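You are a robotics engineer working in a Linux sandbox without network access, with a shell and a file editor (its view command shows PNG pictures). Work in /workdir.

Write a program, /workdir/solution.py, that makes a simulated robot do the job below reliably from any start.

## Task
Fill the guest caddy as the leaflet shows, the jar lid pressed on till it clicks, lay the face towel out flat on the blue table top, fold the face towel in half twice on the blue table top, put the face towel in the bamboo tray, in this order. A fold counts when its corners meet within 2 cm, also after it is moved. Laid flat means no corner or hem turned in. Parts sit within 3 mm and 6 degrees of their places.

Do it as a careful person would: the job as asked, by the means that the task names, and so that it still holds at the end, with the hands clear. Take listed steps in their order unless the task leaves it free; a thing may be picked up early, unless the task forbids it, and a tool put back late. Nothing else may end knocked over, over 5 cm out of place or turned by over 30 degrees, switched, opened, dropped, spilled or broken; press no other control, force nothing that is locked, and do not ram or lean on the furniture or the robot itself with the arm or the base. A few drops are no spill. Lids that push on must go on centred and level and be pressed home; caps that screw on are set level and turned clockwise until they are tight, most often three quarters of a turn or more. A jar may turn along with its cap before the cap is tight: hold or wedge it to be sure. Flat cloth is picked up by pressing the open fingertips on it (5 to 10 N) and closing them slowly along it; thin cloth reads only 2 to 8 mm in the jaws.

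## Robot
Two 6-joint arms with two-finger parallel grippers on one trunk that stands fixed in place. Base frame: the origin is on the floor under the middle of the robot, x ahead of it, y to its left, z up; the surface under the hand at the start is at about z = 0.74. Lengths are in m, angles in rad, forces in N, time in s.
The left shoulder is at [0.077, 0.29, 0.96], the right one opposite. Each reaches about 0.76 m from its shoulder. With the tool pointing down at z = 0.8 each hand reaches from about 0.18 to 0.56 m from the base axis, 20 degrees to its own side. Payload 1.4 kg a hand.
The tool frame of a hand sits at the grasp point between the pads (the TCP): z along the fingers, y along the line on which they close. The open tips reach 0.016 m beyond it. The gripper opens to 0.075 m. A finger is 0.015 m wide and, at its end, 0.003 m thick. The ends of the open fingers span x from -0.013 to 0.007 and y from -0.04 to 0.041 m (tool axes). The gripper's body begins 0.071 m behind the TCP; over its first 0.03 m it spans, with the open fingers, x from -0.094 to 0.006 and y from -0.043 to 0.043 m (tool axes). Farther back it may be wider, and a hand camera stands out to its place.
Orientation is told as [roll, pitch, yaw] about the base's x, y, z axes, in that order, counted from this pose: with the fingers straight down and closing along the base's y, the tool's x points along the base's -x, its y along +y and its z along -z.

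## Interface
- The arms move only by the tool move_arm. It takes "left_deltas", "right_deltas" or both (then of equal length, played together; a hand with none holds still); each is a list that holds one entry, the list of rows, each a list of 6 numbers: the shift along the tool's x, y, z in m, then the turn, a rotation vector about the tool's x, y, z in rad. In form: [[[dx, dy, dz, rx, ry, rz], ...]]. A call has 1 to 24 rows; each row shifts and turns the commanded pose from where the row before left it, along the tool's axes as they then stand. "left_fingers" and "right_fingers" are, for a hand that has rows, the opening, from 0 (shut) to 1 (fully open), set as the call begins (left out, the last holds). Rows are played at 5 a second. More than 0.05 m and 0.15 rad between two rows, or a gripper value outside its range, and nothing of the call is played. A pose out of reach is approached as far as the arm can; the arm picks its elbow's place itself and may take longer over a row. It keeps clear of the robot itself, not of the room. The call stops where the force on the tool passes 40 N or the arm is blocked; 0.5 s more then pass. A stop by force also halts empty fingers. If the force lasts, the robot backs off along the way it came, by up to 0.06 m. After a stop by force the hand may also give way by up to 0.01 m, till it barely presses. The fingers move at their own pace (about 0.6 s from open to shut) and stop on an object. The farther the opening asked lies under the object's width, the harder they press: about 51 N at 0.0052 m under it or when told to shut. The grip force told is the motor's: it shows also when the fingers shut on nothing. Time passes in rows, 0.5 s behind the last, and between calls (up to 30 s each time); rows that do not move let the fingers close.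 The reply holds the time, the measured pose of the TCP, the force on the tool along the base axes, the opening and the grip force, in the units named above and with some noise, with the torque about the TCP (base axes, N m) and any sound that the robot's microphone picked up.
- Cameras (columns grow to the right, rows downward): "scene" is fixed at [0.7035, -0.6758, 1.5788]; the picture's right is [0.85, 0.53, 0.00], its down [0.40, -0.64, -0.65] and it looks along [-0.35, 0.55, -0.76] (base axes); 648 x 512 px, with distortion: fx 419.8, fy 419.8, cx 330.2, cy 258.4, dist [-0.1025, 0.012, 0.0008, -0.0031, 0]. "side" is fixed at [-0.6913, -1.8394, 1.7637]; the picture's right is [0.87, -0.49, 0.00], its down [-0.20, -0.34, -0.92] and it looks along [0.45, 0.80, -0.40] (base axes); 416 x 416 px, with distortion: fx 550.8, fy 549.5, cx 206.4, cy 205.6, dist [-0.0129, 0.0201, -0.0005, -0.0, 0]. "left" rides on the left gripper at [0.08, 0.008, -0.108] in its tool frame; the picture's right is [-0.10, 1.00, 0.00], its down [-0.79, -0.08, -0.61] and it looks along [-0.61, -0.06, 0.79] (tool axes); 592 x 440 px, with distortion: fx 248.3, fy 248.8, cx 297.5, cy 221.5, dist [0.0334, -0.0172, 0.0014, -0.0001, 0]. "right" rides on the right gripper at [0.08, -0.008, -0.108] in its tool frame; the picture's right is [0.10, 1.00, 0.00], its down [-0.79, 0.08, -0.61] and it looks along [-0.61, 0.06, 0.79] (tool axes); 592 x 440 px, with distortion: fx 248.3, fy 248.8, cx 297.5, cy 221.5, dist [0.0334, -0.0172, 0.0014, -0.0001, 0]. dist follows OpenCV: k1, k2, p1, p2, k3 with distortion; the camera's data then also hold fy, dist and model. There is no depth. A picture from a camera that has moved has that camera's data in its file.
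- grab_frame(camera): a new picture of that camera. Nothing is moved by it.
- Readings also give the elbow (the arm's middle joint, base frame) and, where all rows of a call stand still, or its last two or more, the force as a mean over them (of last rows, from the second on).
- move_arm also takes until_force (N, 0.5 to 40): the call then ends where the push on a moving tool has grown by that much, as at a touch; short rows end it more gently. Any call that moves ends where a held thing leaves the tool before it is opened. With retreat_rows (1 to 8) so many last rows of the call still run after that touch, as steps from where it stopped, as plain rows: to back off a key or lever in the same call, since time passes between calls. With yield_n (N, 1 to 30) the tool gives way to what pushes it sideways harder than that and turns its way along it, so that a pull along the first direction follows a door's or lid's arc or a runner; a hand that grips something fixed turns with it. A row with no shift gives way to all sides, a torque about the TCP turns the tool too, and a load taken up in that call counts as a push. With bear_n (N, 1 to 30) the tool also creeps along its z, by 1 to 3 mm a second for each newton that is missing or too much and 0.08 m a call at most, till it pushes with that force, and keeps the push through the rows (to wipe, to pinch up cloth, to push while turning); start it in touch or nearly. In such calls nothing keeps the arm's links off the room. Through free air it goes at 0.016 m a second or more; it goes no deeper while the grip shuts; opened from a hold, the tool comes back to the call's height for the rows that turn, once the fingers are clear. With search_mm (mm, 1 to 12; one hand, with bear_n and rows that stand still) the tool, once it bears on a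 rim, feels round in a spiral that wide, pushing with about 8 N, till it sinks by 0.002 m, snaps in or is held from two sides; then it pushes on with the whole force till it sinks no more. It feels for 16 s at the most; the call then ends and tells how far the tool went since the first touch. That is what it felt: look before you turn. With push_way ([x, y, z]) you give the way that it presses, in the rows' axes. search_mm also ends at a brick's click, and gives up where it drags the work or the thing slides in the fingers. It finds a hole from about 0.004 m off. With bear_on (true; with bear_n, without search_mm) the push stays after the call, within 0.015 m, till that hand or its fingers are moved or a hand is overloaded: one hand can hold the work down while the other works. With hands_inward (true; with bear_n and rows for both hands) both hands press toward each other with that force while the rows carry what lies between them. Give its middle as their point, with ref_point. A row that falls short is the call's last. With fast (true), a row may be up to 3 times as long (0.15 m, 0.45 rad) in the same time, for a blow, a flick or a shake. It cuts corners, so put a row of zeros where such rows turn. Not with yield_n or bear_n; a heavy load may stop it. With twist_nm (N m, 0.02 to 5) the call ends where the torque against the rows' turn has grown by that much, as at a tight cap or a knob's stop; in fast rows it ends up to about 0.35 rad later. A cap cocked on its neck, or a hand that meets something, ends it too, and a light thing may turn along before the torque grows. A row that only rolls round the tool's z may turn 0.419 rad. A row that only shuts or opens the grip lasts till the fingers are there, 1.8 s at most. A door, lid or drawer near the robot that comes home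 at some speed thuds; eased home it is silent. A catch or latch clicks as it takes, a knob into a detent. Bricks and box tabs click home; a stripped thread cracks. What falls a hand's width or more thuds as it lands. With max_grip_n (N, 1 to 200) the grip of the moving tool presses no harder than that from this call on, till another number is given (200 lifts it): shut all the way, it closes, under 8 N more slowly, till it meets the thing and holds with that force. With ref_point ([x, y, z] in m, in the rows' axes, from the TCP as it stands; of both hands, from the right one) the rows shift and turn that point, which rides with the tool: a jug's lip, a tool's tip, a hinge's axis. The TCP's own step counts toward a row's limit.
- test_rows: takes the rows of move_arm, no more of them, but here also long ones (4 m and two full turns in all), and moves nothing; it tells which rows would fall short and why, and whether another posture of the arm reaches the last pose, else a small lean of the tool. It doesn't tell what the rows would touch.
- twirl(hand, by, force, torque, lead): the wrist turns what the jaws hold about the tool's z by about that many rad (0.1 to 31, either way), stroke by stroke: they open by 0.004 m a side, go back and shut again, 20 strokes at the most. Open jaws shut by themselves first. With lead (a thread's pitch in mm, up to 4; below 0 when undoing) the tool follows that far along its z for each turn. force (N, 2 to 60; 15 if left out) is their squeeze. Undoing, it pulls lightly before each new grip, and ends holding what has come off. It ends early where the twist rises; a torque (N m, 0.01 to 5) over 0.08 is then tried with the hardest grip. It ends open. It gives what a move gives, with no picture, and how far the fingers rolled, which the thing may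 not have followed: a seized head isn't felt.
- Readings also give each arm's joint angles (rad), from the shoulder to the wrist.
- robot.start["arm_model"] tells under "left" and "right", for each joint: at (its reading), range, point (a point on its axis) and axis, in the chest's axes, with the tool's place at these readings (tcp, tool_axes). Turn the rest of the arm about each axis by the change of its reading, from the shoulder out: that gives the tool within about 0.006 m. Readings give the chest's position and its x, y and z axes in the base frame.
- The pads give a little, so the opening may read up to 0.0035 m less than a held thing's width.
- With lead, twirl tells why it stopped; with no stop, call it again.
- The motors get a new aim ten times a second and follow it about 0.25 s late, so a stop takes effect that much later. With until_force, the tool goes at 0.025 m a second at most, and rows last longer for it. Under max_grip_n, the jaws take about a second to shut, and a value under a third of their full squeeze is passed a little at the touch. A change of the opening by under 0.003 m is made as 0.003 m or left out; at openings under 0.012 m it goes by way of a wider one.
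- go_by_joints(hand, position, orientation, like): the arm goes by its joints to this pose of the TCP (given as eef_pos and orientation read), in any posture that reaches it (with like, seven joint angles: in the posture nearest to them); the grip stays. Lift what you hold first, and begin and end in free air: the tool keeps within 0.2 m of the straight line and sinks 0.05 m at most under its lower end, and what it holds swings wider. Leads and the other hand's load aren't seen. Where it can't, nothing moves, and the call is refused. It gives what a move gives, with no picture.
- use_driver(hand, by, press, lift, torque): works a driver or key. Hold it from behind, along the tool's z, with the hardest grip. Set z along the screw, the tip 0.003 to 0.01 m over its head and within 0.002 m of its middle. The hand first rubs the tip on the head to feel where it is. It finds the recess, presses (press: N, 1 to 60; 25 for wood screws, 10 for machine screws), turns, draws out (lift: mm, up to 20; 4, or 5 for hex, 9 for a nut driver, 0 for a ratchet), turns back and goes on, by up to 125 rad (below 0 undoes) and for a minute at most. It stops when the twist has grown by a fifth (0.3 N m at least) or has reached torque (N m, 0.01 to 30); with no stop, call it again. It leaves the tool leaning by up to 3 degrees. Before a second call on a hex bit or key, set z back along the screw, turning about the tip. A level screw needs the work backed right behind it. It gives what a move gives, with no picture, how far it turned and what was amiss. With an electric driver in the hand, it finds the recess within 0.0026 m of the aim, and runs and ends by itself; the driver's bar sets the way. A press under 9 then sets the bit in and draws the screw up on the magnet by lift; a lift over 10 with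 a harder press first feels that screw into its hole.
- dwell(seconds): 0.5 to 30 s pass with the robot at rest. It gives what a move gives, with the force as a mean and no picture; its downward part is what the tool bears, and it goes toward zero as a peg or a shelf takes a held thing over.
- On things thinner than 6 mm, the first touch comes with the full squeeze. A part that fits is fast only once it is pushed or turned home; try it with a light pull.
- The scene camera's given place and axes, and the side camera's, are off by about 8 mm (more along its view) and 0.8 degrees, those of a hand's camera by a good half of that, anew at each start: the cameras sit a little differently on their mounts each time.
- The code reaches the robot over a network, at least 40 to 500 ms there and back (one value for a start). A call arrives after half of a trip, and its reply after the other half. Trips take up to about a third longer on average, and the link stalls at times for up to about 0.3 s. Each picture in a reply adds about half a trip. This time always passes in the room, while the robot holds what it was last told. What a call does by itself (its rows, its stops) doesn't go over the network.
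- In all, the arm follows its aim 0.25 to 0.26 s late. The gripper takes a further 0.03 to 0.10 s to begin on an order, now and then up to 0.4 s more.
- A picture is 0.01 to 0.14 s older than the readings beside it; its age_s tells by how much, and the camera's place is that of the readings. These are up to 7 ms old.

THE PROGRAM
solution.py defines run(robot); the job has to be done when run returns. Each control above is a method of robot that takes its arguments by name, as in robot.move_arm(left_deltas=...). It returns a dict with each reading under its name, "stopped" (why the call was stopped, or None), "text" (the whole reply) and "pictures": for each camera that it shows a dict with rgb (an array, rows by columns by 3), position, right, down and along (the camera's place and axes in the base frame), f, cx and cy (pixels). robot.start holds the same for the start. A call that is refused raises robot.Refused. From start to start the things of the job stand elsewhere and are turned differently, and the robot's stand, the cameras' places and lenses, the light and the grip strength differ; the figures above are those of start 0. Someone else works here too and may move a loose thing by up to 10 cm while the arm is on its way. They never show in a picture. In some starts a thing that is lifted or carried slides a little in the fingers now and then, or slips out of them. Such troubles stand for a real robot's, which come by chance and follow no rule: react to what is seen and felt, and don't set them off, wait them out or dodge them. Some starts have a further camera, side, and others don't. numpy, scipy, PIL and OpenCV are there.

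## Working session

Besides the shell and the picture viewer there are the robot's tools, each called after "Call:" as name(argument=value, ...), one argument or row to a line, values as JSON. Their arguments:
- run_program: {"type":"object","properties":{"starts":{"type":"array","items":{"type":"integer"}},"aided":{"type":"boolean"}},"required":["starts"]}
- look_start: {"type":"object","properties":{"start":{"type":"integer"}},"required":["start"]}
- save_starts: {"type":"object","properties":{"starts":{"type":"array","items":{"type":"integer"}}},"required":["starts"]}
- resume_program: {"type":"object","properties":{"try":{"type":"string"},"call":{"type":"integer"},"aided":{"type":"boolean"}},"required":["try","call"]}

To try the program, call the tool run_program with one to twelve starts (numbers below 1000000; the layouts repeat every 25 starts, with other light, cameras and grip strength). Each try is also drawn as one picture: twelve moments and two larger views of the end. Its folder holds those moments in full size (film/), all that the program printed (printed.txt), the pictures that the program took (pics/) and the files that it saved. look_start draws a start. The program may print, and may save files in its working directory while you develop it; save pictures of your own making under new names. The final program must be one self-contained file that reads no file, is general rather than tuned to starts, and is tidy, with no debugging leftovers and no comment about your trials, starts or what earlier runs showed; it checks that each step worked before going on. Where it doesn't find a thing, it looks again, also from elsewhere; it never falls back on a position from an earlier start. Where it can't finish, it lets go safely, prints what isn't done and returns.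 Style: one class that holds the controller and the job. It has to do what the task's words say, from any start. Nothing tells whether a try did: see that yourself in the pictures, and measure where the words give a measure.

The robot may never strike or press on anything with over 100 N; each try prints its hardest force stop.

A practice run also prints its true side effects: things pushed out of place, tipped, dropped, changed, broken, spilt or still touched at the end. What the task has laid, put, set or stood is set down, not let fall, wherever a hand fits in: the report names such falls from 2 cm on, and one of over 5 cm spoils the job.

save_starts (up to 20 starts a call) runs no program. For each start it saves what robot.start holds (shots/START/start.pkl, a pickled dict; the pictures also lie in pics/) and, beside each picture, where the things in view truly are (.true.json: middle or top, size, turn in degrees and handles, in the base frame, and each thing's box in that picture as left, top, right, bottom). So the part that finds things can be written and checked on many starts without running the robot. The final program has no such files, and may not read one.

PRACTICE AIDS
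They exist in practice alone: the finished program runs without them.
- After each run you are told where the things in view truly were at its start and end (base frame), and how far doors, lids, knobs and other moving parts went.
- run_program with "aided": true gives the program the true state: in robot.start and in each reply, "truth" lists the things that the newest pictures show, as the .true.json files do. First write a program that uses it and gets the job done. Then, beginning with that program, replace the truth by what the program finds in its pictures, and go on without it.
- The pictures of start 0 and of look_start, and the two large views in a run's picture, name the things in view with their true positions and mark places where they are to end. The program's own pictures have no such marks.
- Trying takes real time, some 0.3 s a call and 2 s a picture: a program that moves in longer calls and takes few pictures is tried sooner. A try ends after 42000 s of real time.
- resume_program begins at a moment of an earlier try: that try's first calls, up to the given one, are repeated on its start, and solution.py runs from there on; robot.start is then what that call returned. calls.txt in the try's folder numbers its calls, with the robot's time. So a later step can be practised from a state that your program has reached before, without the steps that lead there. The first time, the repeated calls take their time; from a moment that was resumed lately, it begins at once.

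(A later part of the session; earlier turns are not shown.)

```bash
cd /workdir; cat src/30_vision.py
```

```text
# ---------------------------------------------------------------------------- pictures

def make_view(picture):
    """A picture with its lens and its camera's place; axes holds right, down and along as rows."""
    axes = np.array([picture["right"], picture["down"], picture["along"]], float)
    matrix = np.array([[picture["f"], 0.0, picture["cx"]],
                       [0.0, picture.get("fy", picture["f"]), picture["cy"]], [0.0, 0.0, 1.0]])
    return Record(rgb=np.asarray(picture["rgb"], np.float32), matrix=matrix,
                  dist=np.array(picture.get("dist", np.zeros(5)), float),
                  place=np.array(picture["position"], float), axes=rot(rotvec(axes)), masks={})


def project(view, points):
    local = (points - view.place) @ view.axes.T
    depth = np.maximum(local[..., 2], norm(local[..., :2]) / 8 + 1e-6)
    x, y = local[..., 0] / depth, local[..., 1] / depth
    k1, k2, p1, p2, k3 = view.dist
    r2 = np.minimum(x * x + y * y, 2.6)
    radial = 1 + r2 * (k1 + r2 * (k2 + r2 * k3))
    xy = np.stack([x * radial + 2 * p1 * x * y + p2 * (r2 + 2 * x * x),
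                   y * radial + 2 * p2 * x * y + p1 * (r2 + 2 * y * y)], -1)
    return xy * np.diag(view.matrix)[:2] + view.matrix[:2, 2]


def on_plane(view, pixels, z):
    """Where the rays through the pixels meet the level z."""
    xy = cv2.undistortPoints(np.array(pixels, float).reshape(-1, 1, 2), view.matrix, view.dist)
    rays = np.column_stack([xy[:, 0], np.ones(len(xy))]) @ view.axes
    return view.place + rays * ((z - view.place[2]) / np.minimum(rays[:, 2:], -1e-3))


def sample(image, pixels, outside=0.0):
    """The image at the given places, an array of shape (n, 2) or (n, m, 2)."""
    pixels = np.asarray(pixels, np.float32)
    grid = pixels.reshape(len(pixels), -1, 2)
    values = cv2.remap(image, grid[..., 0], grid[..., 1], cv2.INTER_LINEAR,
                       borderMode=cv2.BORDER_CONSTANT, borderValue=(outside,) * 3)
    return values.reshape(pixels.shape[:-1] + image.shape[2:])


def in_picture(view, pixels, border=3):
    size = np.array(view.rgb.shape[1::-1])
    return ((pixels >= border) & (pixels < size - border)).all(-1)


def glare(view):
    """The share of the picture's upper half that is overexposed."""
    return (view.rgb[:len(view.rgb) // 2, :, 1] > 250).mean()


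def table_colour(view):
    """The colour of the table top in this picture, or None where too little of it shows."""
    grid = np.mgrid[0.3:0.6:0.006, -0.45:0.5:0.006].reshape(2, -1).T
    pixels = project(view, np.column_stack([grid, np.full(len(grid), TABLE)]))
    pixels = pixels[in_picture(view, pixels)]
    if len(pixels) < 300:
        return None
    colours = sample(cv2.blur(view.rgb, (3, 3)), pixels) + 4
    chroma = np.log(colours[:, [0, 2]] / colours[:, [1]])
    bluish = (chroma[:, 1] - chroma[:, 0] > -0.08) & (chroma[:, 0] > -0.35) \
        & (chroma[:, 0] < 0.12) & (chroma[:, 1] < 0.25) & (colours[:, 1] > 75)
    if bluish.sum() < max(250, 0.3 * len(pixels)):
        return None
    middle = np.median(chroma[bluish], 0)
    return np.median(colours[bluish & (norm(chroma - middle) < 0.06)], 0)


def balance(view, table):
    """Gives the view its colours as counted from the table's, and marks what is dark grey."""
    logs = np.log((cv2.GaussianBlur(view.rgb, (0, 0), 0.9) + 4) / table.astype(np.float32))
    view.red, view.blue = logs[..., 0] - logs[..., 1], logs[..., 2] - logs[..., 1]
    view.light = logs[..., 1]
    grey = (np.abs(view.red - 0.1) < 0.2) & (np.abs(view.blue + 0.12) < 0.22)
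    dark = (grey & (view.light < -0.75)).astype(np.uint8)
    view.dark = cv2.morphologyEx(dark, cv2.MORPH_OPEN, np.ones((3, 3), np.uint8))


def colour_mask(view, colours):
    """How well each pixel agrees with one of the colours, from 0 to 1."""
    for colour in colours:
        if colour not in view.masks:
            red, blue, red_spread, blue_spread = COLOURS[colour]
            redder, bluer = view.red - red, view.blue - blue
            if colour in ("wood", "towel", "white"):
                # Channels at their limit make warm colours look greyer than they are.
                redder -= np.minimum(redder, 0.0) * (view.rgb[..., 0] > 248)
                bluer -= np.clip(bluer, 0.0, 0.22) * (view.rgb[..., 1] > 250)
            far = (redder / red_spread) ** 2 + (bluer / blue_spread) ** 2
            view.masks[colour] = ((1 - view.dark) / (1 + far ** 3)).astype(np.float32)
    return np.maximum.reduce([view.masks[colour] for colour in colours])


def draw_bodies(canvas, view, bodies, p, axes, corner=(0, 0)):
    for body in bodies:
        hull = cv2.convexHull((project(view, body @ axes.T + p) - corner).astype(np.float32))
        cv2.fillConvexPoly(canvas, np.round(hull * 8).astype(np.int32), 1, shift=3)


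def hidden_by(view, things, grow=3):
    """Mask of the hand and of the things, each given as (name, place, axes)."""
    canvas = view.own.copy()
    for name, p, axes in things:
        draw_bodies(canvas, view, SHAPES[name].bodies, p, axes)
    return cv2.dilate(canvas, np.ones((2 * grow + 1,) * 2, np.uint8))


def own_colours(view, name, p, axes, hidden):
    """Like colour_mask, for the colours that tell a thing near this pose from its surroundings."""
    canvas = np.zeros_like(hidden)
    draw_bodies(canvas, view, SHAPES[name].bodies, p, axes)
    core = cv2.erode(canvas, np.ones((11, 11), np.uint8))
    near, far = (cv2.dilate(canvas, np.ones((size, size), np.uint8)) for size in (7, 41))
    bins = tuple(np.clip(values / step + 24, 0, 47).astype(int)
                 for values, step in ((view.red, 0.04), (view.blue, 0.05), (view.light, 0.2)))
    counts = np.zeros((2, 48, 48, 48), np.float32)
    for count, region in zip(counts, (core, far - near)):
        np.add.at(count, tuple(values[region > hidden] for values in bins), 1.0)
    inside, outside = gaussian_filter(counts, (0.0, 0.7, 0.7, 0.7))
    return (inside / (inside + outside + 0.3))[bins]


def overlap(view, name, mask, hidden, p, axes):
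    """How well the thing at this pose covers the mask (1 at best), and how much of it shows."""
    pixels = project(view, np.vstack(SHAPES[name].bodies) @ axes.T + p)
    low, high = np.floor(pixels.min(0)).astype(int) - 6, np.ceil(pixels.max(0)).astype(int) + 7
    first, last = np.maximum(low, 0), np.minimum(high, mask.shape[::-1])
    if (last - first < 8).any():
        return -1.0, 0.0
    canvas = np.zeros((last - first)[::-1], np.uint8)
    draw_bodies(canvas, view, SHAPES[name].bodies, p, axes, first)
    window = np.s_[first[1]:last[1], first[0]:last[0]]
    free = 1 - hidden[window]
    inside = (canvas & free).astype(bool)
    around = (cv2.dilate(canvas, np.ones((9, 9), np.uint8)) & free).astype(bool) & ~inside
    area = cv2.contourArea(cv2.convexHull(pixels.astype(np.float32)))
    shown = inside.sum() / max(area, canvas.sum(), 1.0)
    if shown < 0.3 or around.sum() < 10:
        return -1.0, shown
    return float(mask[window][inside].mean() - mask[window][around].mean()), shown


def locate(view, name, seeds, hidden, z=TABLE, lying=False):
    """The pose near one of the seeds (x, y, yaw) at which the thing fits best."""
    mask = colour_mask(view, SHAPES[name].colours)
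    lever = SHAPES[name].size[:2].max()
    moves = np.diag([1.0, 1.0, 1.0 / lever])[:3 if SHAPES[name].period or lying else 2]

    def score(pose):
        thing = posed(name, pose, z, lying)
        value, shown = overlap(view, name, mask, hidden, thing.p, thing.axes)
        return value - 0.3 * max(0.0, 0.8 - shown)

    def climb(value, pose, steps):
        for step in steps:
            for _ in range(8):
                tries = [pose + sign * step * move for move in moves for sign in (1, -1)]
                values = [score(other) for other in tries]
                if max(values) <= value:
                    break
                value, pose = max(values), tries[int(np.argmax(values))]
        return value, pose

    found = sorted(((score(seed), seed) for seed in np.array(seeds, float)), key=lambda f: -f[0])
    found = [climb(*f, (0.012, 0.006)) for f in found[:4] if f[0] > -0.9]
    if not found:
        return None
    value, pose = climb(*max(found, key=lambda f: f[0]), (0.003, 0.0015))
    return Record(**vars(posed(name, pose, z, lying)), seed=pose, score=value)


def blob_seeds(view, name, hidden, allowed, z=TABLE, lying=False):
    """Poses worth trying for a thing: the thick spots of its colour at allowed places."""
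    model = SHAPES[name]
    mask = (colour_mask(view, model.colours[:1]) > 0.5) & (hidden == 0)
    mask = cv2.morphologyEx(mask.astype(np.uint8), cv2.MORPH_OPEN, np.ones((3, 3), np.uint8))
    count, _, stats, middles = cv2.connectedComponentsWithStats(mask)
    pixels = [middles[i] for i in range(1, count) if stats[i, cv2.CC_STAT_AREA] > 25]
    depth = cv2.distanceTransform(mask, cv2.DIST_L2, 3)
    peaks = np.argwhere((depth > 3) & (depth >= cv2.dilate(depth, np.ones((13, 13)))))[:, ::-1]
    pixels += list(peaks[np.unique(peaks // 8, axis=0, return_index=True)[1]])
    if not pixels:
        return []
    yaws = np.arange(0.0, min(model.period or 0.1, np.pi), np.pi / 8)
    if lying:
        yaws = np.arange(0.0, 2 * np.pi, np.pi / 6)
    places = on_plane(view, pixels, z + (model.size[0] if lying else model.size[2] / 2))
    return [(x, y, yaw) for x, y, _ in places if allowed(x, y) for yaw in yaws]


def outline(view, name, p, axes):
    """Points on the thing's outline in this view, with the outward way at each in the picture."""
    bodies = [body @ axes.T + p for body in SHAPES[name].bodies]
    flats = [project(view, body).astype(np.float32) for body in bodies]
    orders = [cv2.convexHull(flat, returnPoints=False).ravel() for flat in flats]
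    step = max(0.002, 2.5 * norm(p - view.place) / view.matrix[0, 0])
    points, normals = [], []
    for body, order in zip(bodies, orders):
        where, ways = resampled(body[order], step)
        pixels = project(view, where)
        keep = (where - p) @ axes[:, 2] > SHAPES[name].sunk + 1e-4
        for flat, other in zip(flats, orders):
            if other is not order:
                keep &= [cv2.pointPolygonTest(flat[other], tuple(u), True) < -2 for u in pixels]
        points.append(where[keep])
        normals.append(-turned_left(unit(project(view, where + 1e-4 * ways) - pixels))[keep])
    return np.vstack(points), np.vstack(normals)


def bright_edges(view, name, p, axes):
    """Like outline, for the thing's inner edges; of a recess only the walls that face the view."""
    points, ways = SHAPES[name].edges @ axes.T + p, SHAPES[name].ways @ axes.T
    outward = np.cross(ways, axes[:, 2])
    sight = view.place - points
    facing = (sight * outward).sum(1) > 0.15 * (sight @ axes[:, 2])
    rim = SHAPES[name].edges[:, 2] > SHAPES[name].size[2] - 1e-4
    points, ways = points[facing | rim], ways[facing | rim]
    return points, turned_left(unit(project(view, points + 1e-4 * ways) - project(view, points)))


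def find_edges(view, pixels, normals, span, mask, hidden):
    """How far along each normal the edge lies, and a weight for it.

    With a mask the edge is where that colour ends; without, where the brightness drops.
    """
    steps = np.arange(-span - 3, span + 3.01, 0.5)
    line = pixels[:, None] + steps[:, None] * normals[:, None]
    aside = turned_left(normals)[:, None]
    colours = sum(sample(view.rgb, line + shift * aside) for shift in (-1, 0, 1)) / 3
    drop = (colours[:, 4:-8] + colours[:, 5:-7] - colours[:, 7:-5] - colours[:, 8:-4]) / 2
    if mask is None:
        strength = (drop[..., 0] - 0.3 * drop[..., 2]) / 25
    else:
        share = sample(mask, line)
        ending = np.clip(share[:, :-12] - 0.8 * share[:, 12:], 0, 1)
        strength = ending * norm(drop) / 30 if span <= 3 else share[:, 3:-9] - share[:, 9:-3]
    steps = steps[6:-6]
    best = np.argmax((strength * (1 - 0.3 * (steps / span) ** 2))[:, 1:-1], 1) + 1
    a, b, c = (strength[np.arange(len(best)), best + i] for i in (-1, 0, 1))
    offsets = steps[best] + 0.5 * np.clip(0.5 * (a - c) / np.minimum(a - 2 * b + c, -1e-9), -1, 1)
    found = pixels + offsets[:, None] * normals
    shown = in_picture(view, found) & (sample(hidden, found, 1) == 0)
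    return offsets, np.clip(1.5 * b - 0.15, 0, 1) * shown, shown


def fit_edges(view, edges_at, p, axes, spread, spans, hidden, start=None):
    """Turns and shifts a thing till its edges lie on the picture's.

    edges_at(p, axes, span) lists (points, normals, mask).  spread is the covariance of the turn
    about p and the shift, as known before; start is a nearer pose to begin from.
    """
    prior = np.linalg.inv(spread)
    twist = np.zeros(6) if start is None else \
        np.concatenate([rotvec(start.axes @ axes.T), start.p - p])
    for span in spans:
        here, turned = p + twist[3:], rot(twist[:3]) @ axes
        groups = []
        for points, normals, mask in edges_at(here, turned, span):
            if len(points):
                pixels = project(view, points)
                moved = [np.cross(e, points - here) for e in np.eye(3)] + list(np.eye(3))
                slope = np.column_stack([
                    ((project(view, points + 1e-5 * m) - pixels) * normals).sum(1) / 1e-5
                    for m in moved])
                groups.append((slope, *find_edges(view, pixels, normals, span, mask, hidden)))
        slope, offsets, weights, shown = (np.concatenate(g) for g in zip(*groups))
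        step, noise = np.zeros(6), 0.8 + 0.35 * (span - 2)
        for scale in (1.0, 0.6, 0.4, 0.3, 0.3):
            trust = weights / (1 + ((offsets - slope @ step) / (scale * span)) ** 2) ** 2
            information = prior + slope.T @ (slope * trust[:, None]) / noise ** 2
            step = np.linalg.solve(information,
                                   slope.T @ (trust * offsets) / noise ** 2 - prior @ twist)
        twist = twist + step
    agree = (weights > 0.2) & (np.abs(offsets - slope @ step) < 0.8)
    return Record(p=p + twist[3:], axes=rot(twist[:3]) @ axes, twist=twist,
                  spread=np.linalg.inv(information), count=int(agree.sum()),
                  share=agree.sum() / max(shown.sum(), 1))


def fit_thing(view, name, p, axes, spread, hidden, start=None, mask=None):
    mask = colour_mask(view, SHAPES[name].colours) if mask is None else mask

    def edges_at(here, turned, span):
        if len(SHAPES[name].edges) and span <= 3:
            return [(*bright_edges(view, name, here, turned), None)]
        return [(*outline(view, name, here, turned), mask)]

    return fit_edges(view, edges_at, p, axes, spread, (7, 4, 3, 2, 2), hidden, start)


def fit_closely(view, name, p, axes, spread, hidden, shifts=(0.0,)):
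    """The best fit of a part in a near view, begun at these shifts along the tool's x."""
    fits = []
    for shift in shifts:
        start = Record(p=p + shift * view.tool[:, 0], axes=axes)
        for mask in (None, own_colours(view, name, start.p, axes, hidden)):
            fits.append(fit_thing(view, name, p, axes, spread, hidden, start, mask))
    best = max(fits, key=lambda fit: fit.count)
    fits.append(fit_thing(view, name, p, axes, spread, hidden, best,
                          own_colours(view, name, best.p, best.axes, hidden)))
    return max(fits[::-1], key=lambda fit: fit.count)


def fit_fingers(view, tcp, axes, spread):
    """The pose of the open hand as its own camera sees it."""
    mask = cv2.GaussianBlur(view.dark.astype(np.float32), (0, 0), 0.7)
    fingers = [resampled(line, 0.0012, closed=False)
               for line in (FINGER_LINE, FINGER_LINE[::-1] * [1, -1, 1])]
    where, ways = (np.vstack(part) for part in zip(*fingers))

    def edges_at(here, turned, span):
        points = where @ turned.T + here
        along = project(view, points + 1e-4 * ways @ turned.T) - project(view, points)
        return [(points, turned_left(unit(along)), mask)]

    return fit_edges(view, edges_at, tcp, axes, spread, (22, 14, 8, 4, 3, 2, 2),
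                     np.zeros_like(view.dark))
```

```bash
cd /workdir; cat src/37_body.py src/50_core.py
```

```text
# ---------------------------------------------------------------------------- keeping clear

TIP = np.array([0.001, 0.0, 0.016])   # middle of the fingers' ends, in the tool frame
PAD = np.array([-0.002, 0.0, 0.016])  # where the pads take a part, at their ends


def block(x, y, z, step=0.018):
    """Points all over a box, given by its ranges."""
    lines = [np.linspace(low, high, int((high - low) / step) + 2) for low, high in (x, y, z)]
    return np.array(list(product(*lines)))


HAND_BODY = np.vstack([
    block((-0.094, 0.007), (-0.046, 0.046), (-0.1, -0.06)),
    block((-0.076, -0.012), (-0.032, 0.032), (-0.22, -0.1), 0.03),
    block((-0.022, 0.022), (-0.03, 0.03), (-0.025, 0.0), 0.015) @ rot([0.0, 0.66, 0.0])
    + [0.08, 0.0, -0.108],
    block((0.0, 0.055), (-0.012, 0.012), (-0.145, -0.115))])
# Cuts through a finger: z, how far its front stands out along -x, and its thickness.
FINGER_CUTS = [(0.016, 0.006, 0.003), (0.008, 0.014, 0.0045), (-0.004, 0.026, 0.007),
               (-0.014, 0.037, 0.011), (-0.024, 0.048, 0.015), (-0.035, 0.062, 0.025),
               (-0.045, 0.075, 0.035), (-0.06, 0.094, 0.035)]
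FINGER = np.vstack([block((-front, 0.008), (0.0, thick), (z, z), 0.01)
                    for z, front, thick in FINGER_CUTS])


def hand_points(p, axes, opening):
    finger = FINGER + [0.0, opening / 2, 0.0]
    return np.vstack([HAND_BODY, finger, finger * [1, -1, 1]]) @ axes.T + p


def hand_mask(view, opening):
    """Where the view's own hand hides the room."""
    canvas, level = np.zeros_like(view.dark), FINGER[:, 2]
    pieces = [FINGER[(level <= low[0]) & (level >= high[0])] + [0.0, opening / 2, 0.0]
              for low, high in zip(FINGER_CUTS, FINGER_CUTS[1:])]
    draw_bodies(canvas, view, pieces + [piece * [1, -1, 1] for piece in pieces]
                + [block((-0.094, 0.007), (-0.075, 0.075), (-0.1, -0.06), 0.2)],
                view.tcp, view.tool)
    thick = cv2.morphologyEx(view.dark, cv2.MORPH_OPEN, np.ones((25, 25), np.uint8))
    thick[:len(thick) // 2] = 0
    return (cv2.dilate(canvas, np.ones((13, 13), np.uint8)) & view.dark
            | cv2.erode(canvas, np.ones((9, 9), np.uint8)) | thick)


def solid(p, axes, size, corner=0.0):
    """A box with rounded upright edges; p is the middle of its foot, size as for a shape."""
    return Record(middle=p + axes[:, 2] * size[2] / 2, axes=axes, corner=corner,
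                  half=np.array([size[0] - corner, size[1] - corner, size[2] / 2]))


def solid_of(name, thing):
    size = SHAPES[name].size
    return solid(thing.p, thing.axes, size, 0.0 if SHAPES[name].period else size[0])


def gaps(points, solids):
    """The least distance from the points to each of the solids; below zero inside it."""
    least = []
    for box in solids:
        out = np.abs((points - box.middle) @ box.axes) - box.half
        aside = norm(np.maximum(out[:, :2], 0)) + np.minimum(out[:, :2].max(1), 0) - box.corner
        out = np.column_stack([aside, out[:, 2]])
        least.append((norm(np.maximum(out, 0)) + np.minimum(out.max(1), 0)).min())
    return np.array(least or [np.inf])


def body_gap(arm, q, opening):
    """The gap between a hand and the robot's stand, its trunk and its own upper arm."""
    p, axes, joints, _ = forward(arm, q)
    upper = resampled(np.vstack([joints[0] - 0.05 * UP, joints[:3]]), 0.02, closed=False)[0]
    return min(cdist(HAND_BODY @ axes.T + p, upper).min() - 0.055,
               gaps(hand_points(p, axes, opening), [STAND, TRUNK]).min())


def arms_gap(arms, angles, opening):
    """The gap between the two arms at these joint angles."""
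    balls = []
    for hand in HANDS:
        p, axes, joints, _ = forward(arms[hand], angles[hand])
        links, points = resampled(joints[1:], 0.025, closed=False)[0], hand_points(p, axes, opening)
        balls.append((np.vstack([links, points]),
                      np.repeat([0.057, 0.01], [len(links), len(points)])))
    (left, left_radii), (right, right_radii) = balls
    return (cdist(left, right) - left_radii[:, None] - right_radii).min()


STAND = solid(np.array([0.0, 0.0, 0.77]), np.eye(3), (0.166, 0.465, 0.102))
TOP = solid(np.array([0.5, 0.0, TABLE - 0.1]), np.eye(3), (0.5, 1.0, 0.1))
TRUNK = solid(np.array([0.0, 0.0, 0.81]), np.eye(3), (0.065, 0.065, 0.8))


def leaflet_solid(ends, table):
    """The leaflet, which leans back from a lower edge of which this much was seen.  It may go on
    from either end, to its full width or as far as the map does not show bare table."""
    length, way = norm(ends[1] - ends[0]), unit(ends[1] - ends[0])
    more = np.arange(0.0, max(0.42 - length, 0.0) + 0.005, 0.005)[:, None]
    for i, outward in enumerate((-way, way)):
        x, y = ((ends[i] + more * outward - 0.02 * turned_left(way) - PLAN[0, 0]) / 0.001).T
        bare = map_coordinates(cv2.blur(table, (15, 15)), [x, y], order=0) > 0.6
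        ends[i] += more[np.argmax(bare) if bare.any() else -1] * outward
    axes = yawed(heading(way) - np.pi / 2) @ rot([0.0, 0.63, 0.0])
    return solid(at(ends.mean(0), TABLE) + 0.03 * axes[:, 0], axes,
                 (0.03, norm(ends[1] - ends[0]) / 2 + 0.005, 0.33))


def tip_at(tip, axes):
    """The pose that puts the fingers' ends at a place."""
    return tip - axes @ TIP, axes


def raised(pose, height):
    return pose[0] + height * UP, pose[1]


def pose_of(spot):
    return tip_at(spot.tip, tool_axes(*spot.attitude))


def plan_cost(plan):
    return sum(option.cost for option in plan.values())


# ---------------------------------------------------------------------------- the controller

# What the filter holds.  For each arm: the lasting and the passing errors of its joint readings,
# the turn and shift of its camera on the mount, and the shift of the whole arm.  Then x, y and
# yaw of the caddy and of the tray.
LASTING = {"left": np.arange(0, 6), "right": np.arange(21, 27)}
PASSING = {"left": np.arange(6, 12), "right": np.arange(27, 33)}
MOUNT = {"left": np.arange(12, 18), "right": np.arange(33, 39)}
SHIFT = {"left": np.arange(18, 21), "right": np.arange(39, 42)}
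LANDMARK = {"caddy": np.arange(42, 45), "tray": np.arange(45, 48)}
PASSING_SPREAD = np.array([0.0015, 0.002, 0.002, 0.002, 0.002, 0.003])

STIFFNESS = np.array([80.0, 80.0, 80.0, 40.0, 10.0, 10.0])   # of the joints, N m per rad
LAG = np.array([0.004, 0.016, 0.009, 0.01, 0.007, 0.007])    # of a joint behind its aim, rad

# Where the hands look from at first: x, y, yaw and pitch.
LOOKOUTS = {
    "left": [(0.38, 0.26, 0.0, 0.25), (0.37, 0.42, 1.2, 0.0), (0.36, 0.2, -1.1, 0.0),
             (0.27, 0.44, 0.1, 0.0)],
    "right": [(0.29, -0.36, 0.0, 0.05), (0.39, -0.42, -0.9, 0.0), (0.38, -0.34, 0.9, 0.0),
              (0.39, -0.08, 0.8, 0.25)]}
PITCHES = (0.0, 0.15, 0.3, 0.45, 0.6, 0.7, -0.2, -0.4, -0.6)


class GuestCaddyJob:
    """The robot's controller, and the job in terms of it."""

    def __init__(self, robot):
        self.robot, self.reading = robot, robot.start
        chest = np.array(robot.start["chest position"])
        self.arms = {hand: chain(robot.start["arm_model"][hand], chest) for hand in HANDS}
        self.aims = {hand: self.angles(hand) for hand in HANDS}
        self.adrift = set()
        self.sag, self.lag = dict.fromkeys(HANDS, np.zeros(6)), dict.fromkeys(HANDS, LAG)
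        self.last_seen = dict(self.aims)
        self.mean, self.spread = np.zeros(48), np.zeros((48, 48))
        self.cameras, self.table = {}, {}
        for hand in HANDS:
            self.reset(LASTING[hand], [0.02, 0.02, 0.025, 0.05, 0.05, 0.05])
            self.reset(SHIFT[hand], [0.003] * 3)
            # Straight ahead of the shoulder the readings put the TCP within millimetres, so the
            # two errors largely cancel there.
            arm = self.arms[hand]
            ahead = reach(arm, at(arm.points[0] + [0.34, 0.0, 0.0], TABLE + 0.06), DOWN)[0]
            tcp, _, *joints = forward(arm, ahead)
            tie = np.eye(len(self.mean))
            tie[np.ix_(SHIFT[hand], LASTING[hand])] = -jacobian(tcp, *joints)[3:]
            self.spread = tie @ self.spread @ tie.T
            self.reset(PASSING[hand], PASSING_SPREAD)
            self.reset(MOUNT[hand], [0.008] * 3 + [0.005] * 3)
            view = make_view(robot.start["pictures"][hand])
            p, axes = self.read_pose(hand)
            self.cameras[hand] = ((view.place - p) @ axes, view.axes @ axes)
            self.table[hand] = np.array([130.0, 145.0, 160.0])
        self.fingers_seen = set()
        self.things, self.held, self.seated, self.heard = {}, {}, [], []
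        self.table_front = self.leaflet = self.heap = None
        self.had_mishap = False
        self.cloth = np.empty((0, 2))
        self.hems_tried, self.tugs = [], 0

    # ------------------------------------------------------------------------ where the arms are

    def read_pose(self, hand):
        turn = Rotation.from_euler("xyz", self.reading[hand + "_orientation"])
        return np.array(self.reading[hand + "_eef_pos"]), turn.as_matrix() @ DOWN

    def angles(self, hand, pose=None):
        """The joint angles that go with a pose as it is read, by default the present one."""
        arm = self.arms[hand]
        near = np.array(self.reading[hand + "_joint angles"])[arm.used]
        return inverse(arm, *(pose or self.read_pose(hand)), near, margin=-0.1)[0]

    def true_arm(self, hand):
        """The chain that turns the angles read into the true pose."""
        arm, shift = self.arms[hand], self.mean[SHIFT[hand]]
        zero = arm.zero - self.mean[LASTING[hand]] - self.mean[PASSING[hand]]
        return Record(**{**vars(arm), "zero": zero, "points": arm.points + shift,
                         "tcp": arm.tcp + shift})

    def pose(self, hand):
        """The TCP and the tool's axes as they truly are."""
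        return forward(self.true_arm(hand), self.angles(hand))[:2]

    def reset(self, entries, spread, mean=0.0):
        self.spread[entries, :] = self.spread[:, entries] = 0.0
        self.spread[entries, entries] = np.square(spread)
        self.mean[entries] = mean

    def learn(self, slope, before, fit):
        """Takes a fit into the filter; before is the covariance that the fit began with."""
        gain = self.spread @ slope.T @ np.linalg.inv(before)
        self.mean += gain @ fit.twist
        self.spread -= gain @ (before - fit.spread) @ gain.T
        self.spread = (self.spread + self.spread.T) / 2
        for name, entries in LANDMARK.items():
            if name in self.things:
                x, y, yaw = self.mean[entries]
                self.things[name] = Record(p=np.array([x, y, TABLE]), axes=yawed(yaw))
        self.things.update({name: self.seat(name) for name in self.seated})

    def place_camera(self, view):
        """Gives a hand's view the place that its camera truly had, as far as that is known."""
        view.tcp, view.tool, *view.joints = forward(self.true_arm(view.hand), view.angles)
        (place, axes), mount = self.cameras[view.hand], self.mean[MOUNT[view.hand]]
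        view.place = view.tcp + view.tool @ (place + mount[3:])
        view.axes = axes @ rot(mount[:3]).T @ view.tool.T

    def view_slope(self, view, p, rides=False):
        """How the filter's entries turn and shift a thing at p in the view."""
        slope, hand = np.zeros((6, len(self.mean))), view.hand
        slope[:3, MOUNT[hand][:3]] = slope[3:, MOUNT[hand][3:]] = -view.tool
        slope[3:, MOUNT[hand][:3]] = skew(p - view.place) @ view.tool
        if not rides:
            slope[:, LASTING[hand]] = slope[:, PASSING[hand]] = -jacobian(p, *view.joints)
            slope[3:, SHIFT[hand]] = -np.eye(3)
        return slope

    # ------------------------------------------------------------------------ looking

    def picture(self, hand):
        """A picture from a hand at rest; the best of a few where they come overexposed."""
        views, (place, axes) = [], self.cameras[hand]
        for _ in range(4):
            view = make_view(self.robot.grab_frame(camera=hand)["pictures"][hand])
            tool = view.axes.T @ axes
            view.hand, view.angles = hand, self.angles(hand, (view.place - tool @ place, tool))
            if np.abs(view.angles - self.angles(hand)).max() > 0.015:
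                self.reading, views = self.robot.dwell(seconds=0.7), []
                continue
            views.append(view)
            if glare(view) < 0.12:
                break
        return min(views or [view], key=glare)

    def look(self, hand):
        """A new picture from a hand, with all that it tells of the arm's errors taken in."""
        view = self.picture(hand)
        kept = np.exp(-np.abs(view.angles - self.last_seen[hand]).max() / 0.3)
        entries = PASSING[hand]
        self.mean[entries] *= kept
        self.spread[entries, :] *= kept
        self.spread[:, entries] *= kept
        self.spread[entries, entries] += (1.05 - kept ** 2) * PASSING_SPREAD ** 2
        self.last_seen[hand] = view.angles
        self.place_camera(view)
        colour = table_colour(view)
        self.table[hand] = self.table[hand] if colour is None else colour
        balance(view, self.table[hand])
        if hand not in self.fingers_seen and self.reading[hand + "_opening"] > 0.074:
            self.see_fingers(view)
        view.own = hand_mask(view, self.reading[hand + "_opening"])
        view.landmarks = [name for name in LANDMARK if self.see_landmark(view, name)]
        return view

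    def see_fingers(self, view):
        slope = self.view_slope(view, view.tcp, rides=True)
        before = slope @ self.spread @ slope.T + np.diag([0.004] * 3 + [0.0005] * 3) ** 2
        fit = fit_fingers(view, view.tcp, view.tool, before)
        if fit.share > 0.8:
            self.learn(slope, before, fit)
            self.place_camera(view)
            self.fingers_seen.add(view.hand)

    def covered(self, view, *but):
        """Mask of what hides other things in the view: the robot and the parts."""
        things = [(name, thing.p, thing.axes) for name, thing in self.things.items()
                  if name in SEATS and name not in but and name not in self.held]
        for name, grip in self.held.items():
            if name not in but and grip.hand == view.hand:
                things.append((name, view.tcp + view.tool @ grip.p, view.tool @ grip.axes))
        return hidden_by(view, things)

    def see_landmark(self, view, name):
        """Fits the caddy or the tray where it is known to be; failing that, wherever it shows."""
        hidden, entries = self.covered(view), LANDMARK[name]
        mask = colour_mask(view, SHAPES[name].colours)
        if name in self.things:
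            thing = self.things[name]
            shown = overlap(view, name, mask, hidden, thing.p, thing.axes)[1]
            if shown < 0.12:
                return False
            self.spread[entries, entries] += np.square([0.0002, 0.0002, 0.001])
            found = locate(view, name, [self.mean[entries]], hidden)
            if any(self.fit_landmark(view, name, hidden, start) for start in (found, thing) if start):
                return True
            if shown < 0.3:
                return False
        found = locate(view, name, blob_seeds(view, name, hidden, on_table), hidden)
        if found is None or found.score < 0.45:
            return False
        saved = self.mean.copy(), self.spread.copy(), dict(self.things)
        yaw = wrap(heading(found.axes[:, 0]), min(SHAPES[name].period, np.pi))
        for half_turn in (0.0, np.pi)[:1 + (name == "caddy")]:
            found.axes = yawed(yaw + half_turn)
            self.reset(entries, [0.1, 0.1, 0.3], [*found.p[:2], yaw + half_turn])
            self.things[name] = found
            if self.fit_landmark(view, name, hidden, found, least=130):
                return True
        self.mean, self.spread, self.things = saved
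        return False

    def fit_landmark(self, view, name, hidden, start, least=50):
        thing = self.things[name]
        slope = self.view_slope(view, thing.p)
        slope[[3, 4, 2], LANDMARK[name]] = 1.0
        before = slope @ self.spread @ slope.T + np.diag([0.001] * 3 + [0.0002] * 3) ** 2
        fit = fit_thing(view, name, thing.p, thing.axes, before, hidden, start)
        surprise = fit.twist @ np.linalg.solve(before, fit.twist)
        if fit.share < 0.6 or fit.count < least or surprise > 60:
            return False
        self.learn(slope, before, fit)
        self.place_camera(view)
        return True
```

```bash
cd /workdir; cat src/55_move.py src/57_plan.py src/60_find.py
```

```text
    # ------------------------------------------------------------------------ moving

    def play(self, aims, fingers=None, **options):
        """Takes the hands' aims through lists of joint angles, one row each; tells of a stop."""
        aims = {hand: np.array([self.aims[hand], *angles]) for hand, angles in aims.items()}
        while True:
            rows = {hand: self.rows(hand, angles) for hand, angles in aims.items()}
            long = np.any([(norm(r[:, :3]) > 0.048) | (norm(r[:, 3:]) > 0.145)
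                           for r in rows.values()], 0)
            if not long.any():
                break
            i = np.flatnonzero(long)
            aims = {hand: np.insert(q, i + 1, (q[i] + q[i + 1]) / 2, 0) for hand, q in aims.items()}
        for hand, opening in (fingers or {}).items():
            options[hand + "_fingers"] = float(np.clip(opening / OPENING, 0.0, 1.0))
        for first in range(0, len(long), 24):
            for hand in aims:
                options[hand + "_deltas"] = [rows[hand][first:first + 24].tolist()]
            self.reading = self.robot.move_arm(**options)
            self.heard.append(self.reading.get("heard", ""))
            stop = self.reading["stopped"] or next(
                (key for key in self.reading if "out of reach" in key), None)
            for hand in aims:
                self.aims[hand] = aims[hand][:first + 25][-1]
                if stop or "bear_n" in options:
                    self.aims[hand] = self.angles(hand)
                    self.adrift.add(hand)
            if stop:
                break
        return stop

    def rows(self, hand, angles):
        poses = [forward(self.arms[hand], q)[:2] for q in angles]
        return np.array([[*(p2 - p1) @ axes1, *rotvec(axes1.T @ axes2)]
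                         for (p1, axes1), (p2, axes2) in zip(poses, poses[1:])])

    def force(self, hand):
        return np.array(self.reading.get(hand + "_mean force", self.reading[hand + "_wrist_force"]))

    def route(self, hand, poses, counts):
        """Joint angles along even arcs round the shoulder through true poses, in so many steps."""
        arm, angles = self.true_arm(hand), [self.angles(hand)]
        for (p, axes), count in zip(poses, counts):
            begin, (end, miss) = angles[-1], reach(arm, p, axes, 0.02)
            if miss > 0.004:
                raise Trouble(f"the {hand} hand cannot reach {np.round(p, 3)}")
            here, there = (forward(arm, q)[0] - arm.points[0] for q in (begin, end))
            swing = wrap(heading(there) - heading(here))
            for share in np.arange(1, count + 1) / count:
                q = begin + share * (end - begin)
                offset = yawed(share * swing) @ (here + share * (there @ yawed(swing) - here))
                angles.append(inverse(arm, arm.points[0] + offset, forward(arm, q)[1], q, 0.02)[0])
        return np.array(angles)

    def routes(self, paths, step):
        """Routes of equal length for hands that move together."""
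        counts = []
        for hand, poses in paths.items():
            stops = [self.pose(hand), *poses]
            counts.append([max(1.0, norm(p2 - p1) / step, norm(rotvec(axes2 @ axes1.T)) / 0.12)
                           for (p1, axes1), (p2, axes2) in zip(stops, stops[1:])])
        counts = np.ceil(np.max(counts, 0) - 1e-3).astype(int)
        return {hand: self.route(hand, poses, counts) for hand, poses in paths.items()}

    def lead(self, hand, angles):
        """How far the aim has to be ahead of the joints, for their friction, at each of the angles.
        It begins with how far it is ahead now."""
        most = self.lag[hand]
        leads = [np.clip(self.aims[hand] - self.sag[hand] - angles[0], -most, most)]
        for step in np.diff(angles, axis=0):
            leads.append(np.clip(leads[-1] + 4 * step, -most, most))
        return np.array(leads)

    def move(self, paths, step=0.035, press=0.0, rest=0, **options):
        """Moves hands through their lists of true poses.

        With press they then push down with that force; rest adds rows that stand still.
        """
        routes, leads, aims = self.routes(paths, step), {}, {}
        for hand, angles in routes.items():
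            leads[hand] = self.lead(hand, angles)
            aims[hand] = list(angles + self.sag[hand] + leads[hand])[1:]
            if press:
                push = self.give(hand, angles[-1], -press * UP)
                aims[hand] += [aims[hand][-1] + push * share for share in (0.34, 0.67, 1.0)]
            aims[hand] += aims[hand][-1:] * rest
        stop = self.play(aims, **options)
        if not stop and not press and "bear_n" not in options:
            for hand, angles in routes.items():
                self.learn_joints(hand, angles, leads[hand][-1])
        return stop

    def learn_joints(self, hand, angles, lead):
        """Learns from where a free move has ended how the joints sag and lag; or, after a stop,
        where the robot's aim lies."""
        short = angles[-1] - self.angles(hand)
        if hand in self.adrift:
            self.aims[hand] = self.aims[hand] - short
            self.adrift.remove(hand)
            return
        sliding = (np.abs(lead) > 0.95 * self.lag[hand]) & (np.abs(angles[-1] - angles[0]) > 0.01)
        short = np.clip(short, -0.01, 0.01) * sliding
        self.sag[hand] = self.sag[hand] + 0.2 * short
        self.lag[hand] = np.clip(self.lag[hand] + 0.1 * short * np.sign(lead), 0.5 * LAG, 1.6 * LAG)

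    def give(self, hand, q, force):
        """How far the aim has to lie beyond the joints for the tool to push with a force."""
        tcp, _, *joints = forward(self.arms[hand], q)
        return force @ jacobian(tcp, *joints)[3:] / STIFFNESS

    def settle(self, hand, pose, within=0.001, tries=3):
        """Nudges a free hand till its readings put it at the pose."""
        for _ in range(tries):
            p, axes = self.pose(hand)
            if norm((pose[0] - p) * [1, 1, 0.5]) < within and norm(rotvec(pose[1] @ axes.T)) < 0.02:
                break
            q = self.angles(hand)
            wanted = inverse(self.true_arm(hand), *pose, q)[0]
            before, after = self.lead(hand, [q, wanted])
            change = wanted - q + 0.7 * (after - before)
            self.play({hand: [self.aims[hand] + share * change for share in (0.7, 1.0, 1.0)]})

    def go(self, hand, *poses, opening=None, **options):
        fingers = None if opening is None else {hand: opening}
        return self.move({hand: poses}, fingers=fingers, **options)

    def grip(self, openings, rows=3, **options):
        """Opens or shuts fingers while the hands stand still."""
        return self.play({hand: [self.aims[hand]] * rows for hand in openings}, openings, **options)

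    # ------------------------------------------------------------------------ choosing poses

    def solids(self, *but):
        return [solid_of(name, thing) for name, thing in self.things.items()
                if name not in but and name not in self.held] + [self.leaflet] * bool(self.leaflet)

    def reaches(self, hand, *poses, opening=OPENING):
        """Whether the arm takes these poses with something to spare."""
        arm = self.true_arm(hand)
        for p, axes in poses:
            if norm(p - 0.22 * axes[:, 2] - arm.points[1]) > 0.56:
                return False
            q, miss = reach(arm, p, axes, 0.08)
            if (miss > 5e-4 or body_gap(self.arms[hand], q, opening) < 0.0
                    or inverse(arm, p + 0.012 * unit(p - arm.points[1]), axes, q, 0.08)[1] > 5e-4):
                return False
        return True

    def room(self, hand, pose, opening, rise, solids):
        """The gap that a hand keeps on its way down to a pose; -1 where it cannot get there."""
        poses = [raised(pose, height) for height in {0.0, rise / 2, rise}]
        least = min(gaps(hand_points(*pose, opening), solids).min() for pose in poses)
        return least if least > 0 and self.reaches(hand, *poses, opening=opening) else -1.0

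    def apart(self, poses, opening=OPENING):
        return arms_gap(self.arms, {hand: reach(self.true_arm(hand), *poses[hand])[0]
                                    for hand in HANDS}, opening)

    def bearing(self, hand, p):
        return heading(at(p, 0.0) - self.arms[hand].points[0])

    def lifted(self, hand, pose, level):
        """The pose raised to a level, and drawn in or out as far as the arm needs for that."""
        p, axes = pose
        inward = unit(at(self.arms[hand].points[0] - p, 0.0))
        for pull in sorted(np.arange(-0.08, 0.2, 0.02), key=abs):
            high = at(p, max(p[2], level)) + pull * inward, axes
            if self.reaches(hand, high):
                return high
        return pose

    def leeway(self, paths, opening):
        """By how much moving hands keep farther from things than they should; below 0 if not."""
        routes = self.routes(paths, 0.02)
        arms = {hand: self.true_arm(hand) for hand in HANDS}
        angles, solids, table = {hand: self.angles(hand) for hand in HANDS}, self.solids(), []
        solids += [self.heap] * bool(self.heap) + [TOP] * bool(self.held)
        for stage in zip(*routes.values()):
            angles.update(zip(routes, stage))
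            row = [[arms_gap(self.arms, angles, opening) + 0.01]]
            for hand in routes:
                p, axes, joints, _ = forward(arms[hand], angles[hand])
                points = [hand_points(p, axes, opening)] + [
                    (np.vstack(SHAPES[name].bodies) @ grip.axes.T + grip.p) @ axes.T + p
                    for name, grip in self.held.items() if grip.hand == hand]
                row += [[body_gap(self.arms[hand], angles[hand], opening) + 0.01],
                        gaps(np.vstack(points), solids), gaps(joints[3:], solids) - 0.04]
            table.append(np.concatenate(row))
        wanted = np.minimum(0.02, np.minimum(table[0], table[-1]) - 0.004)
        return (np.array(table) - wanted).min()

    def ways(self, goals):
        """Paths to the goals, the lowest first; a part is rather carried round things than over."""
        yield {hand: [goal] for hand, goal in goals.items()}
        if self.held and list(goals) == ["left"]:
            (p, axes), (end, end_axes) = self.pose("left"), goals["left"]
            aside = at(turned_left(unit((end - p)[:2])), 0.0)
            for shift, share in product((0.0, 0.05, -0.05, 0.1, -0.1), (0.7, 0.5, 0.3, 0.0)):
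                spot = p + share * (end - p) + shift * aside
                turned = rot(share * rotvec(end_axes @ axes.T)) @ axes
                via = [(at(spot, z), turned) for z in (p[2], max(p[2], end[2]))]
                if spot[0] > self.near_edge() + 0.03 and self.reaches("left", *via):
                    yield {"left": [*via, goals["left"]]}
        for level in np.arange(0.8, 1.01, 0.02) if self.held else (0.82, 0.86, 0.9, 0.95, 1.0):
            yield {hand: [self.lifted(hand, pose, level) for pose in (self.pose(hand), goal)] + [goal]
                   for hand, goal in goals.items()}

    def near_edge(self):
        return max(self.table_front or 0.0, STAND.half[0] - 0.02)

    def travel(self, goals, opening=None):
        """Takes hands to their poses by the lowest way that is clear."""
        fingers = None if opening is None else dict.fromkeys(goals, opening)
        width = opening or max(self.reading[hand + "_opening"] for hand in goals)
        for _ in range(2):
            ways = []
            for paths in self.ways(goals):
                ways.append((self.leeway(paths, width), paths))
                if ways[-1][0] >= 0:
                    break
            leeway, paths = max(ways, key=lambda way: way[0])
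            if leeway < -0.012 and len(goals) > 1:
                self.park("left")
                self.travel({"right": goals["right"]}, opening)
                return self.travel({"left": goals["left"]}, opening)
            if leeway < -0.012:
                raise Trouble("no clear way for the " + " and ".join(goals) + " hand")
            stop = self.move(paths, 0.02 if self.held else 0.035, fingers=fingers)
            if not stop or all(norm(self.pose(hand)[0] - goals[hand][0]) < 0.012 for hand in goals):
                return
            if "out of reach" not in stop:
                break
        raise Trouble(stop)

    def vantage(self, hand, points):
        """A pose from which the hand's camera shows most of the points, steeply and from near."""
        place, camera = self.cameras[hand]
        shoulder = self.arms[hand].points[0]
        facing, poses, costs = self.bearing(hand, points.mean(0)), [], []
        spots = np.array([at(shoulder + far * yawed(facing + swing)[:, 0], z) for far, swing, z in product(
            np.arange(0.2, 0.56, 0.04), (-0.6, -0.3, 0.0, 0.3, 0.6), (0.92, 0.96, 1.0, 1.04, 1.08))])
        for yaw, pitch in product(np.arange(-1.6, 1.61, 0.4), (-0.15, 0.0, 0.15, 0.3, 0.45)):
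            axes = tool_axes(facing + yaw, pitch)
            eyes = spots + axes @ place
            rays = points - eyes[:, None]
            x, y, depth = np.moveaxis(rays @ axes @ camera.T, -1, 0)
            x, y = np.abs(x) / np.maximum(depth, 0.01), y / np.maximum(depth, 0.01)
            shown = (x < 1.1) & (np.abs(y) < 0.82) & ((y < -0.15) | (x > np.minimum(0.55 + 0.75 * y, 0.8)))
            cost = 3 * (1 - shown.mean(1)) + (norm(rays[..., :2]) / -rays[..., 2]).mean(1) \
                + norm(rays).mean(1)
            poses += [(spot, axes) for spot in spots]
            costs += list(np.where(eyes[:, 0] > STAND.half[0] + 0.01, cost, np.inf))
        return next(poses[i] for i in np.argsort(costs)
                    if self.room(hand, poses[i], OPENING, 0.0, self.solids()) > 0.025)

    def rest_pose(self, hand):
        return np.array([0.29, SIDE[hand] * 0.42, 0.99]), tool_axes(SIDE[hand] * 0.3, 0.05)

    def park(self, *hands):
        """Takes empty hands out to their own sides."""
        goals = {hand: self.rest_pose(hand) for hand in hands
                 if norm(self.pose(hand)[0] - self.rest_pose(hand)[0]) > 0.03}
        if goals:
            if arms_gap(self.arms, {hand: self.angles(hand) for hand in HANDS}, OPENING) < 0.025:
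                self.move({hand: [self.lifted(hand, (p + [0.0, SIDE[hand] * 0.03, 0.02], axes), 0.0)]
                           for hand in HANDS for p, axes in [self.pose(hand)]}, step=0.015)
            self.travel(goals, OPENING)

    # ------------------------------------------------------------------------ finding things

    def survey(self, hands, shift=0.0):
        """Pictures from the hands' lookouts, or from beside them."""
        views = []
        for lookouts in zip(*(LOOKOUTS[hand] for hand in hands)):
            self.travel({hand: self.lifted(hand, (at([x + 0.4 * shift, y - SIDE[hand] * shift], 0.99),
                                                  tool_axes(yaw + 4 * shift, pitch)), 0.0)
                         for hand, (x, y, yaw, pitch) in zip(hands, lookouts)},
                        None if self.held else OPENING)
            views += [self.look(hand) for hand in hands]
        for view in views:
            self.place_camera(view)
        return views

    def see_room(self, views):
        """Finds the table's front edge and the leaflet."""
        table, _ = plan_map(views, [colour_mask(view, ["table"]) for view in views], TABLE)
        white, _ = plan_map(views, [colour_mask(view, ["white"]) for view in views], TABLE)
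        beyond, _ = plan_map(views, [view.light < -0.45 for view in views], TABLE)
        ahead = PLAN[..., 0] - self.things["caddy"].p[0]
        front = straight_edge(beyond * (ahead < -0.1), table)
        leaflet = straight_edge(table * (ahead > 0.0), white)
        if front is not None:
            self.table_front = front[:, 0].max()
        if leaflet is not None:
            self.leaflet = leaflet_solid(leaflet, table)

    def level(self, name, xy):
        """The height of what a part at this place stands on."""
        seat, caddy = self.seat(name), solid_of("caddy", self.things["caddy"])
        if norm(xy[:2] - seat.p[:2]) < 0.007 and set(HOLDS[name].bed) <= {"caddy", *self.seated}:
            return seat.p[2]
        return TABLE + 2 * caddy.half[2] * (gaps(at(xy, TABLE + 0.01)[None], [caddy])[0] < 0)

    def appearance(self, view, name, z):
        """The shape that a part shows as it stands at a level, and the mask of what hides it."""
        if z != self.seat(name).p[2]:
            return name, self.covered(view, name)
        return "sunken " * (name != "lid") + name, self.covered(view, name, *HOLDS[name].bed)

    def see_part(self, views, name, near=None):
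        """Finds a part, anywhere or near a place; tells if it did.  After a mishap it may lie on
        its side."""
        def allowed(x, y):
            point = np.array([[x, y, TABLE + 0.01]])
            return (self.near_edge() < x < self.things["caddy"].p[0] + 0.2 and -0.3 < y < 0.68
                    and gaps(point, self.solids(*SHAPES)).min() > 0.0
                    and (near is None or norm(point[0, :2] - near[:2]) < 0.16))

        def seeds(view, z, lying):
            if z == seat.p[2]:
                return [(*seat.p[:2], yaw_of(seat.axes))]
            return [seed for seed in blob_seeds(view, name, self.covered(view, name), allowed, z, lying)
                    if z == TABLE or self.level(name, np.array(seed)) > TABLE]

        def best_near(view, poses, z, lying):
            looks, hidden = self.appearance(view, name, z)
            return locate(view, looks, poses, hidden, z, lying)

        best, seat = Record(score=0.55), self.seat(name)
        stances = [(z, False) for z in (TABLE, TABLE + SHAPES["caddy"].size[2], seat.p[2])]
        for stance in stances + [(TABLE, True)] * (self.had_mishap and name in TOPPLES):
            found = []
            for view in views:
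                thing = best_near(view, seeds(view, *stance), *stance)
                if (thing and thing.score > 0.4 and self.level(name, thing.seed) == stance[0]
                        and all(norm(thing.p - other.p) > 0.01 for other in found)):
                    found.append(thing)
            for thing in found:
                again = [best_near(view, [thing.seed], *stance) for view in views]
                scores = [a.score if norm(a.p - thing.p) < 0.02 else 0.0 for a in again if a]
                thing.score = np.mean(sorted(scores)[-2:])
                if thing.score > best.score:
                    best = self.things[name] = thing
        return best.score > 0.55

    def fit_part(self, view, name, least=0.4):
        """Sharpens a part's place by its outline in a near view; tells if it fits.  Of a lying
        part it also finds which end is the top."""
        thing = self.things[name]
        starts, turn = [thing], 0.1 if SHAPES[name].period or lies(thing) else 1e-4
        if lies(thing):
            starts.append(Record(p=thing.p + SHAPES[name].size[2] * thing.axes[:, 2],
                                 axes=yawed(np.pi) @ thing.axes))
        spread = np.diag([0.004, 0.004, turn, 0.004, 0.004, 0.0007]) ** 2
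        looks, hidden = self.appearance(view, name, thing.p[2])
        fit, start = max(((fit_closely(view, looks, start.p, start.axes, spread, hidden), start)
                          for start in starts), key=lambda pair: pair[0].count)
        if fit.share > least:
            self.things[name] = Record(p=at(fit.p, thing.p[2]), axes=yawed(fit.twist[2]) @ start.axes)
        return fit.share > least

    def leans(self, view, name):
        """Whether a part in its seat rides on an edge."""
        thing = self.things[name]
        looks, hidden = self.appearance(view, name, thing.p[2])
        spread = np.diag([0.1] * 3 + [0.004] * 3) ** 2
        return norm(fit_closely(view, looks, thing.p, thing.axes, spread, hidden).twist[:2]) > 0.11

    def find(self, names, hands=("left",)):
        """Looks for things from ever new places till all are found, and for other lost parts."""
        for shift in (0.0, 0.05, -0.05):
            views = self.survey(hands, shift)
            yellow, _ = plan_map(views, [colour_mask(view, ["towel"]) for view in views], CLOTH)
            self.cloth = PLAN[::10, ::10][yellow[::10, ::10] > 0.35]
            if "caddy" in self.things:
                if self.leaflet is None or self.table_front is None:
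                    self.see_room(views)
                for name in SEATS:
                    if name not in self.things:
                        self.see_part(views, name)
            if all(name in self.things for name in names):
                return
        raise Trouble("cannot find the " + ", ".join(n for n in names if n not in self.things))
```

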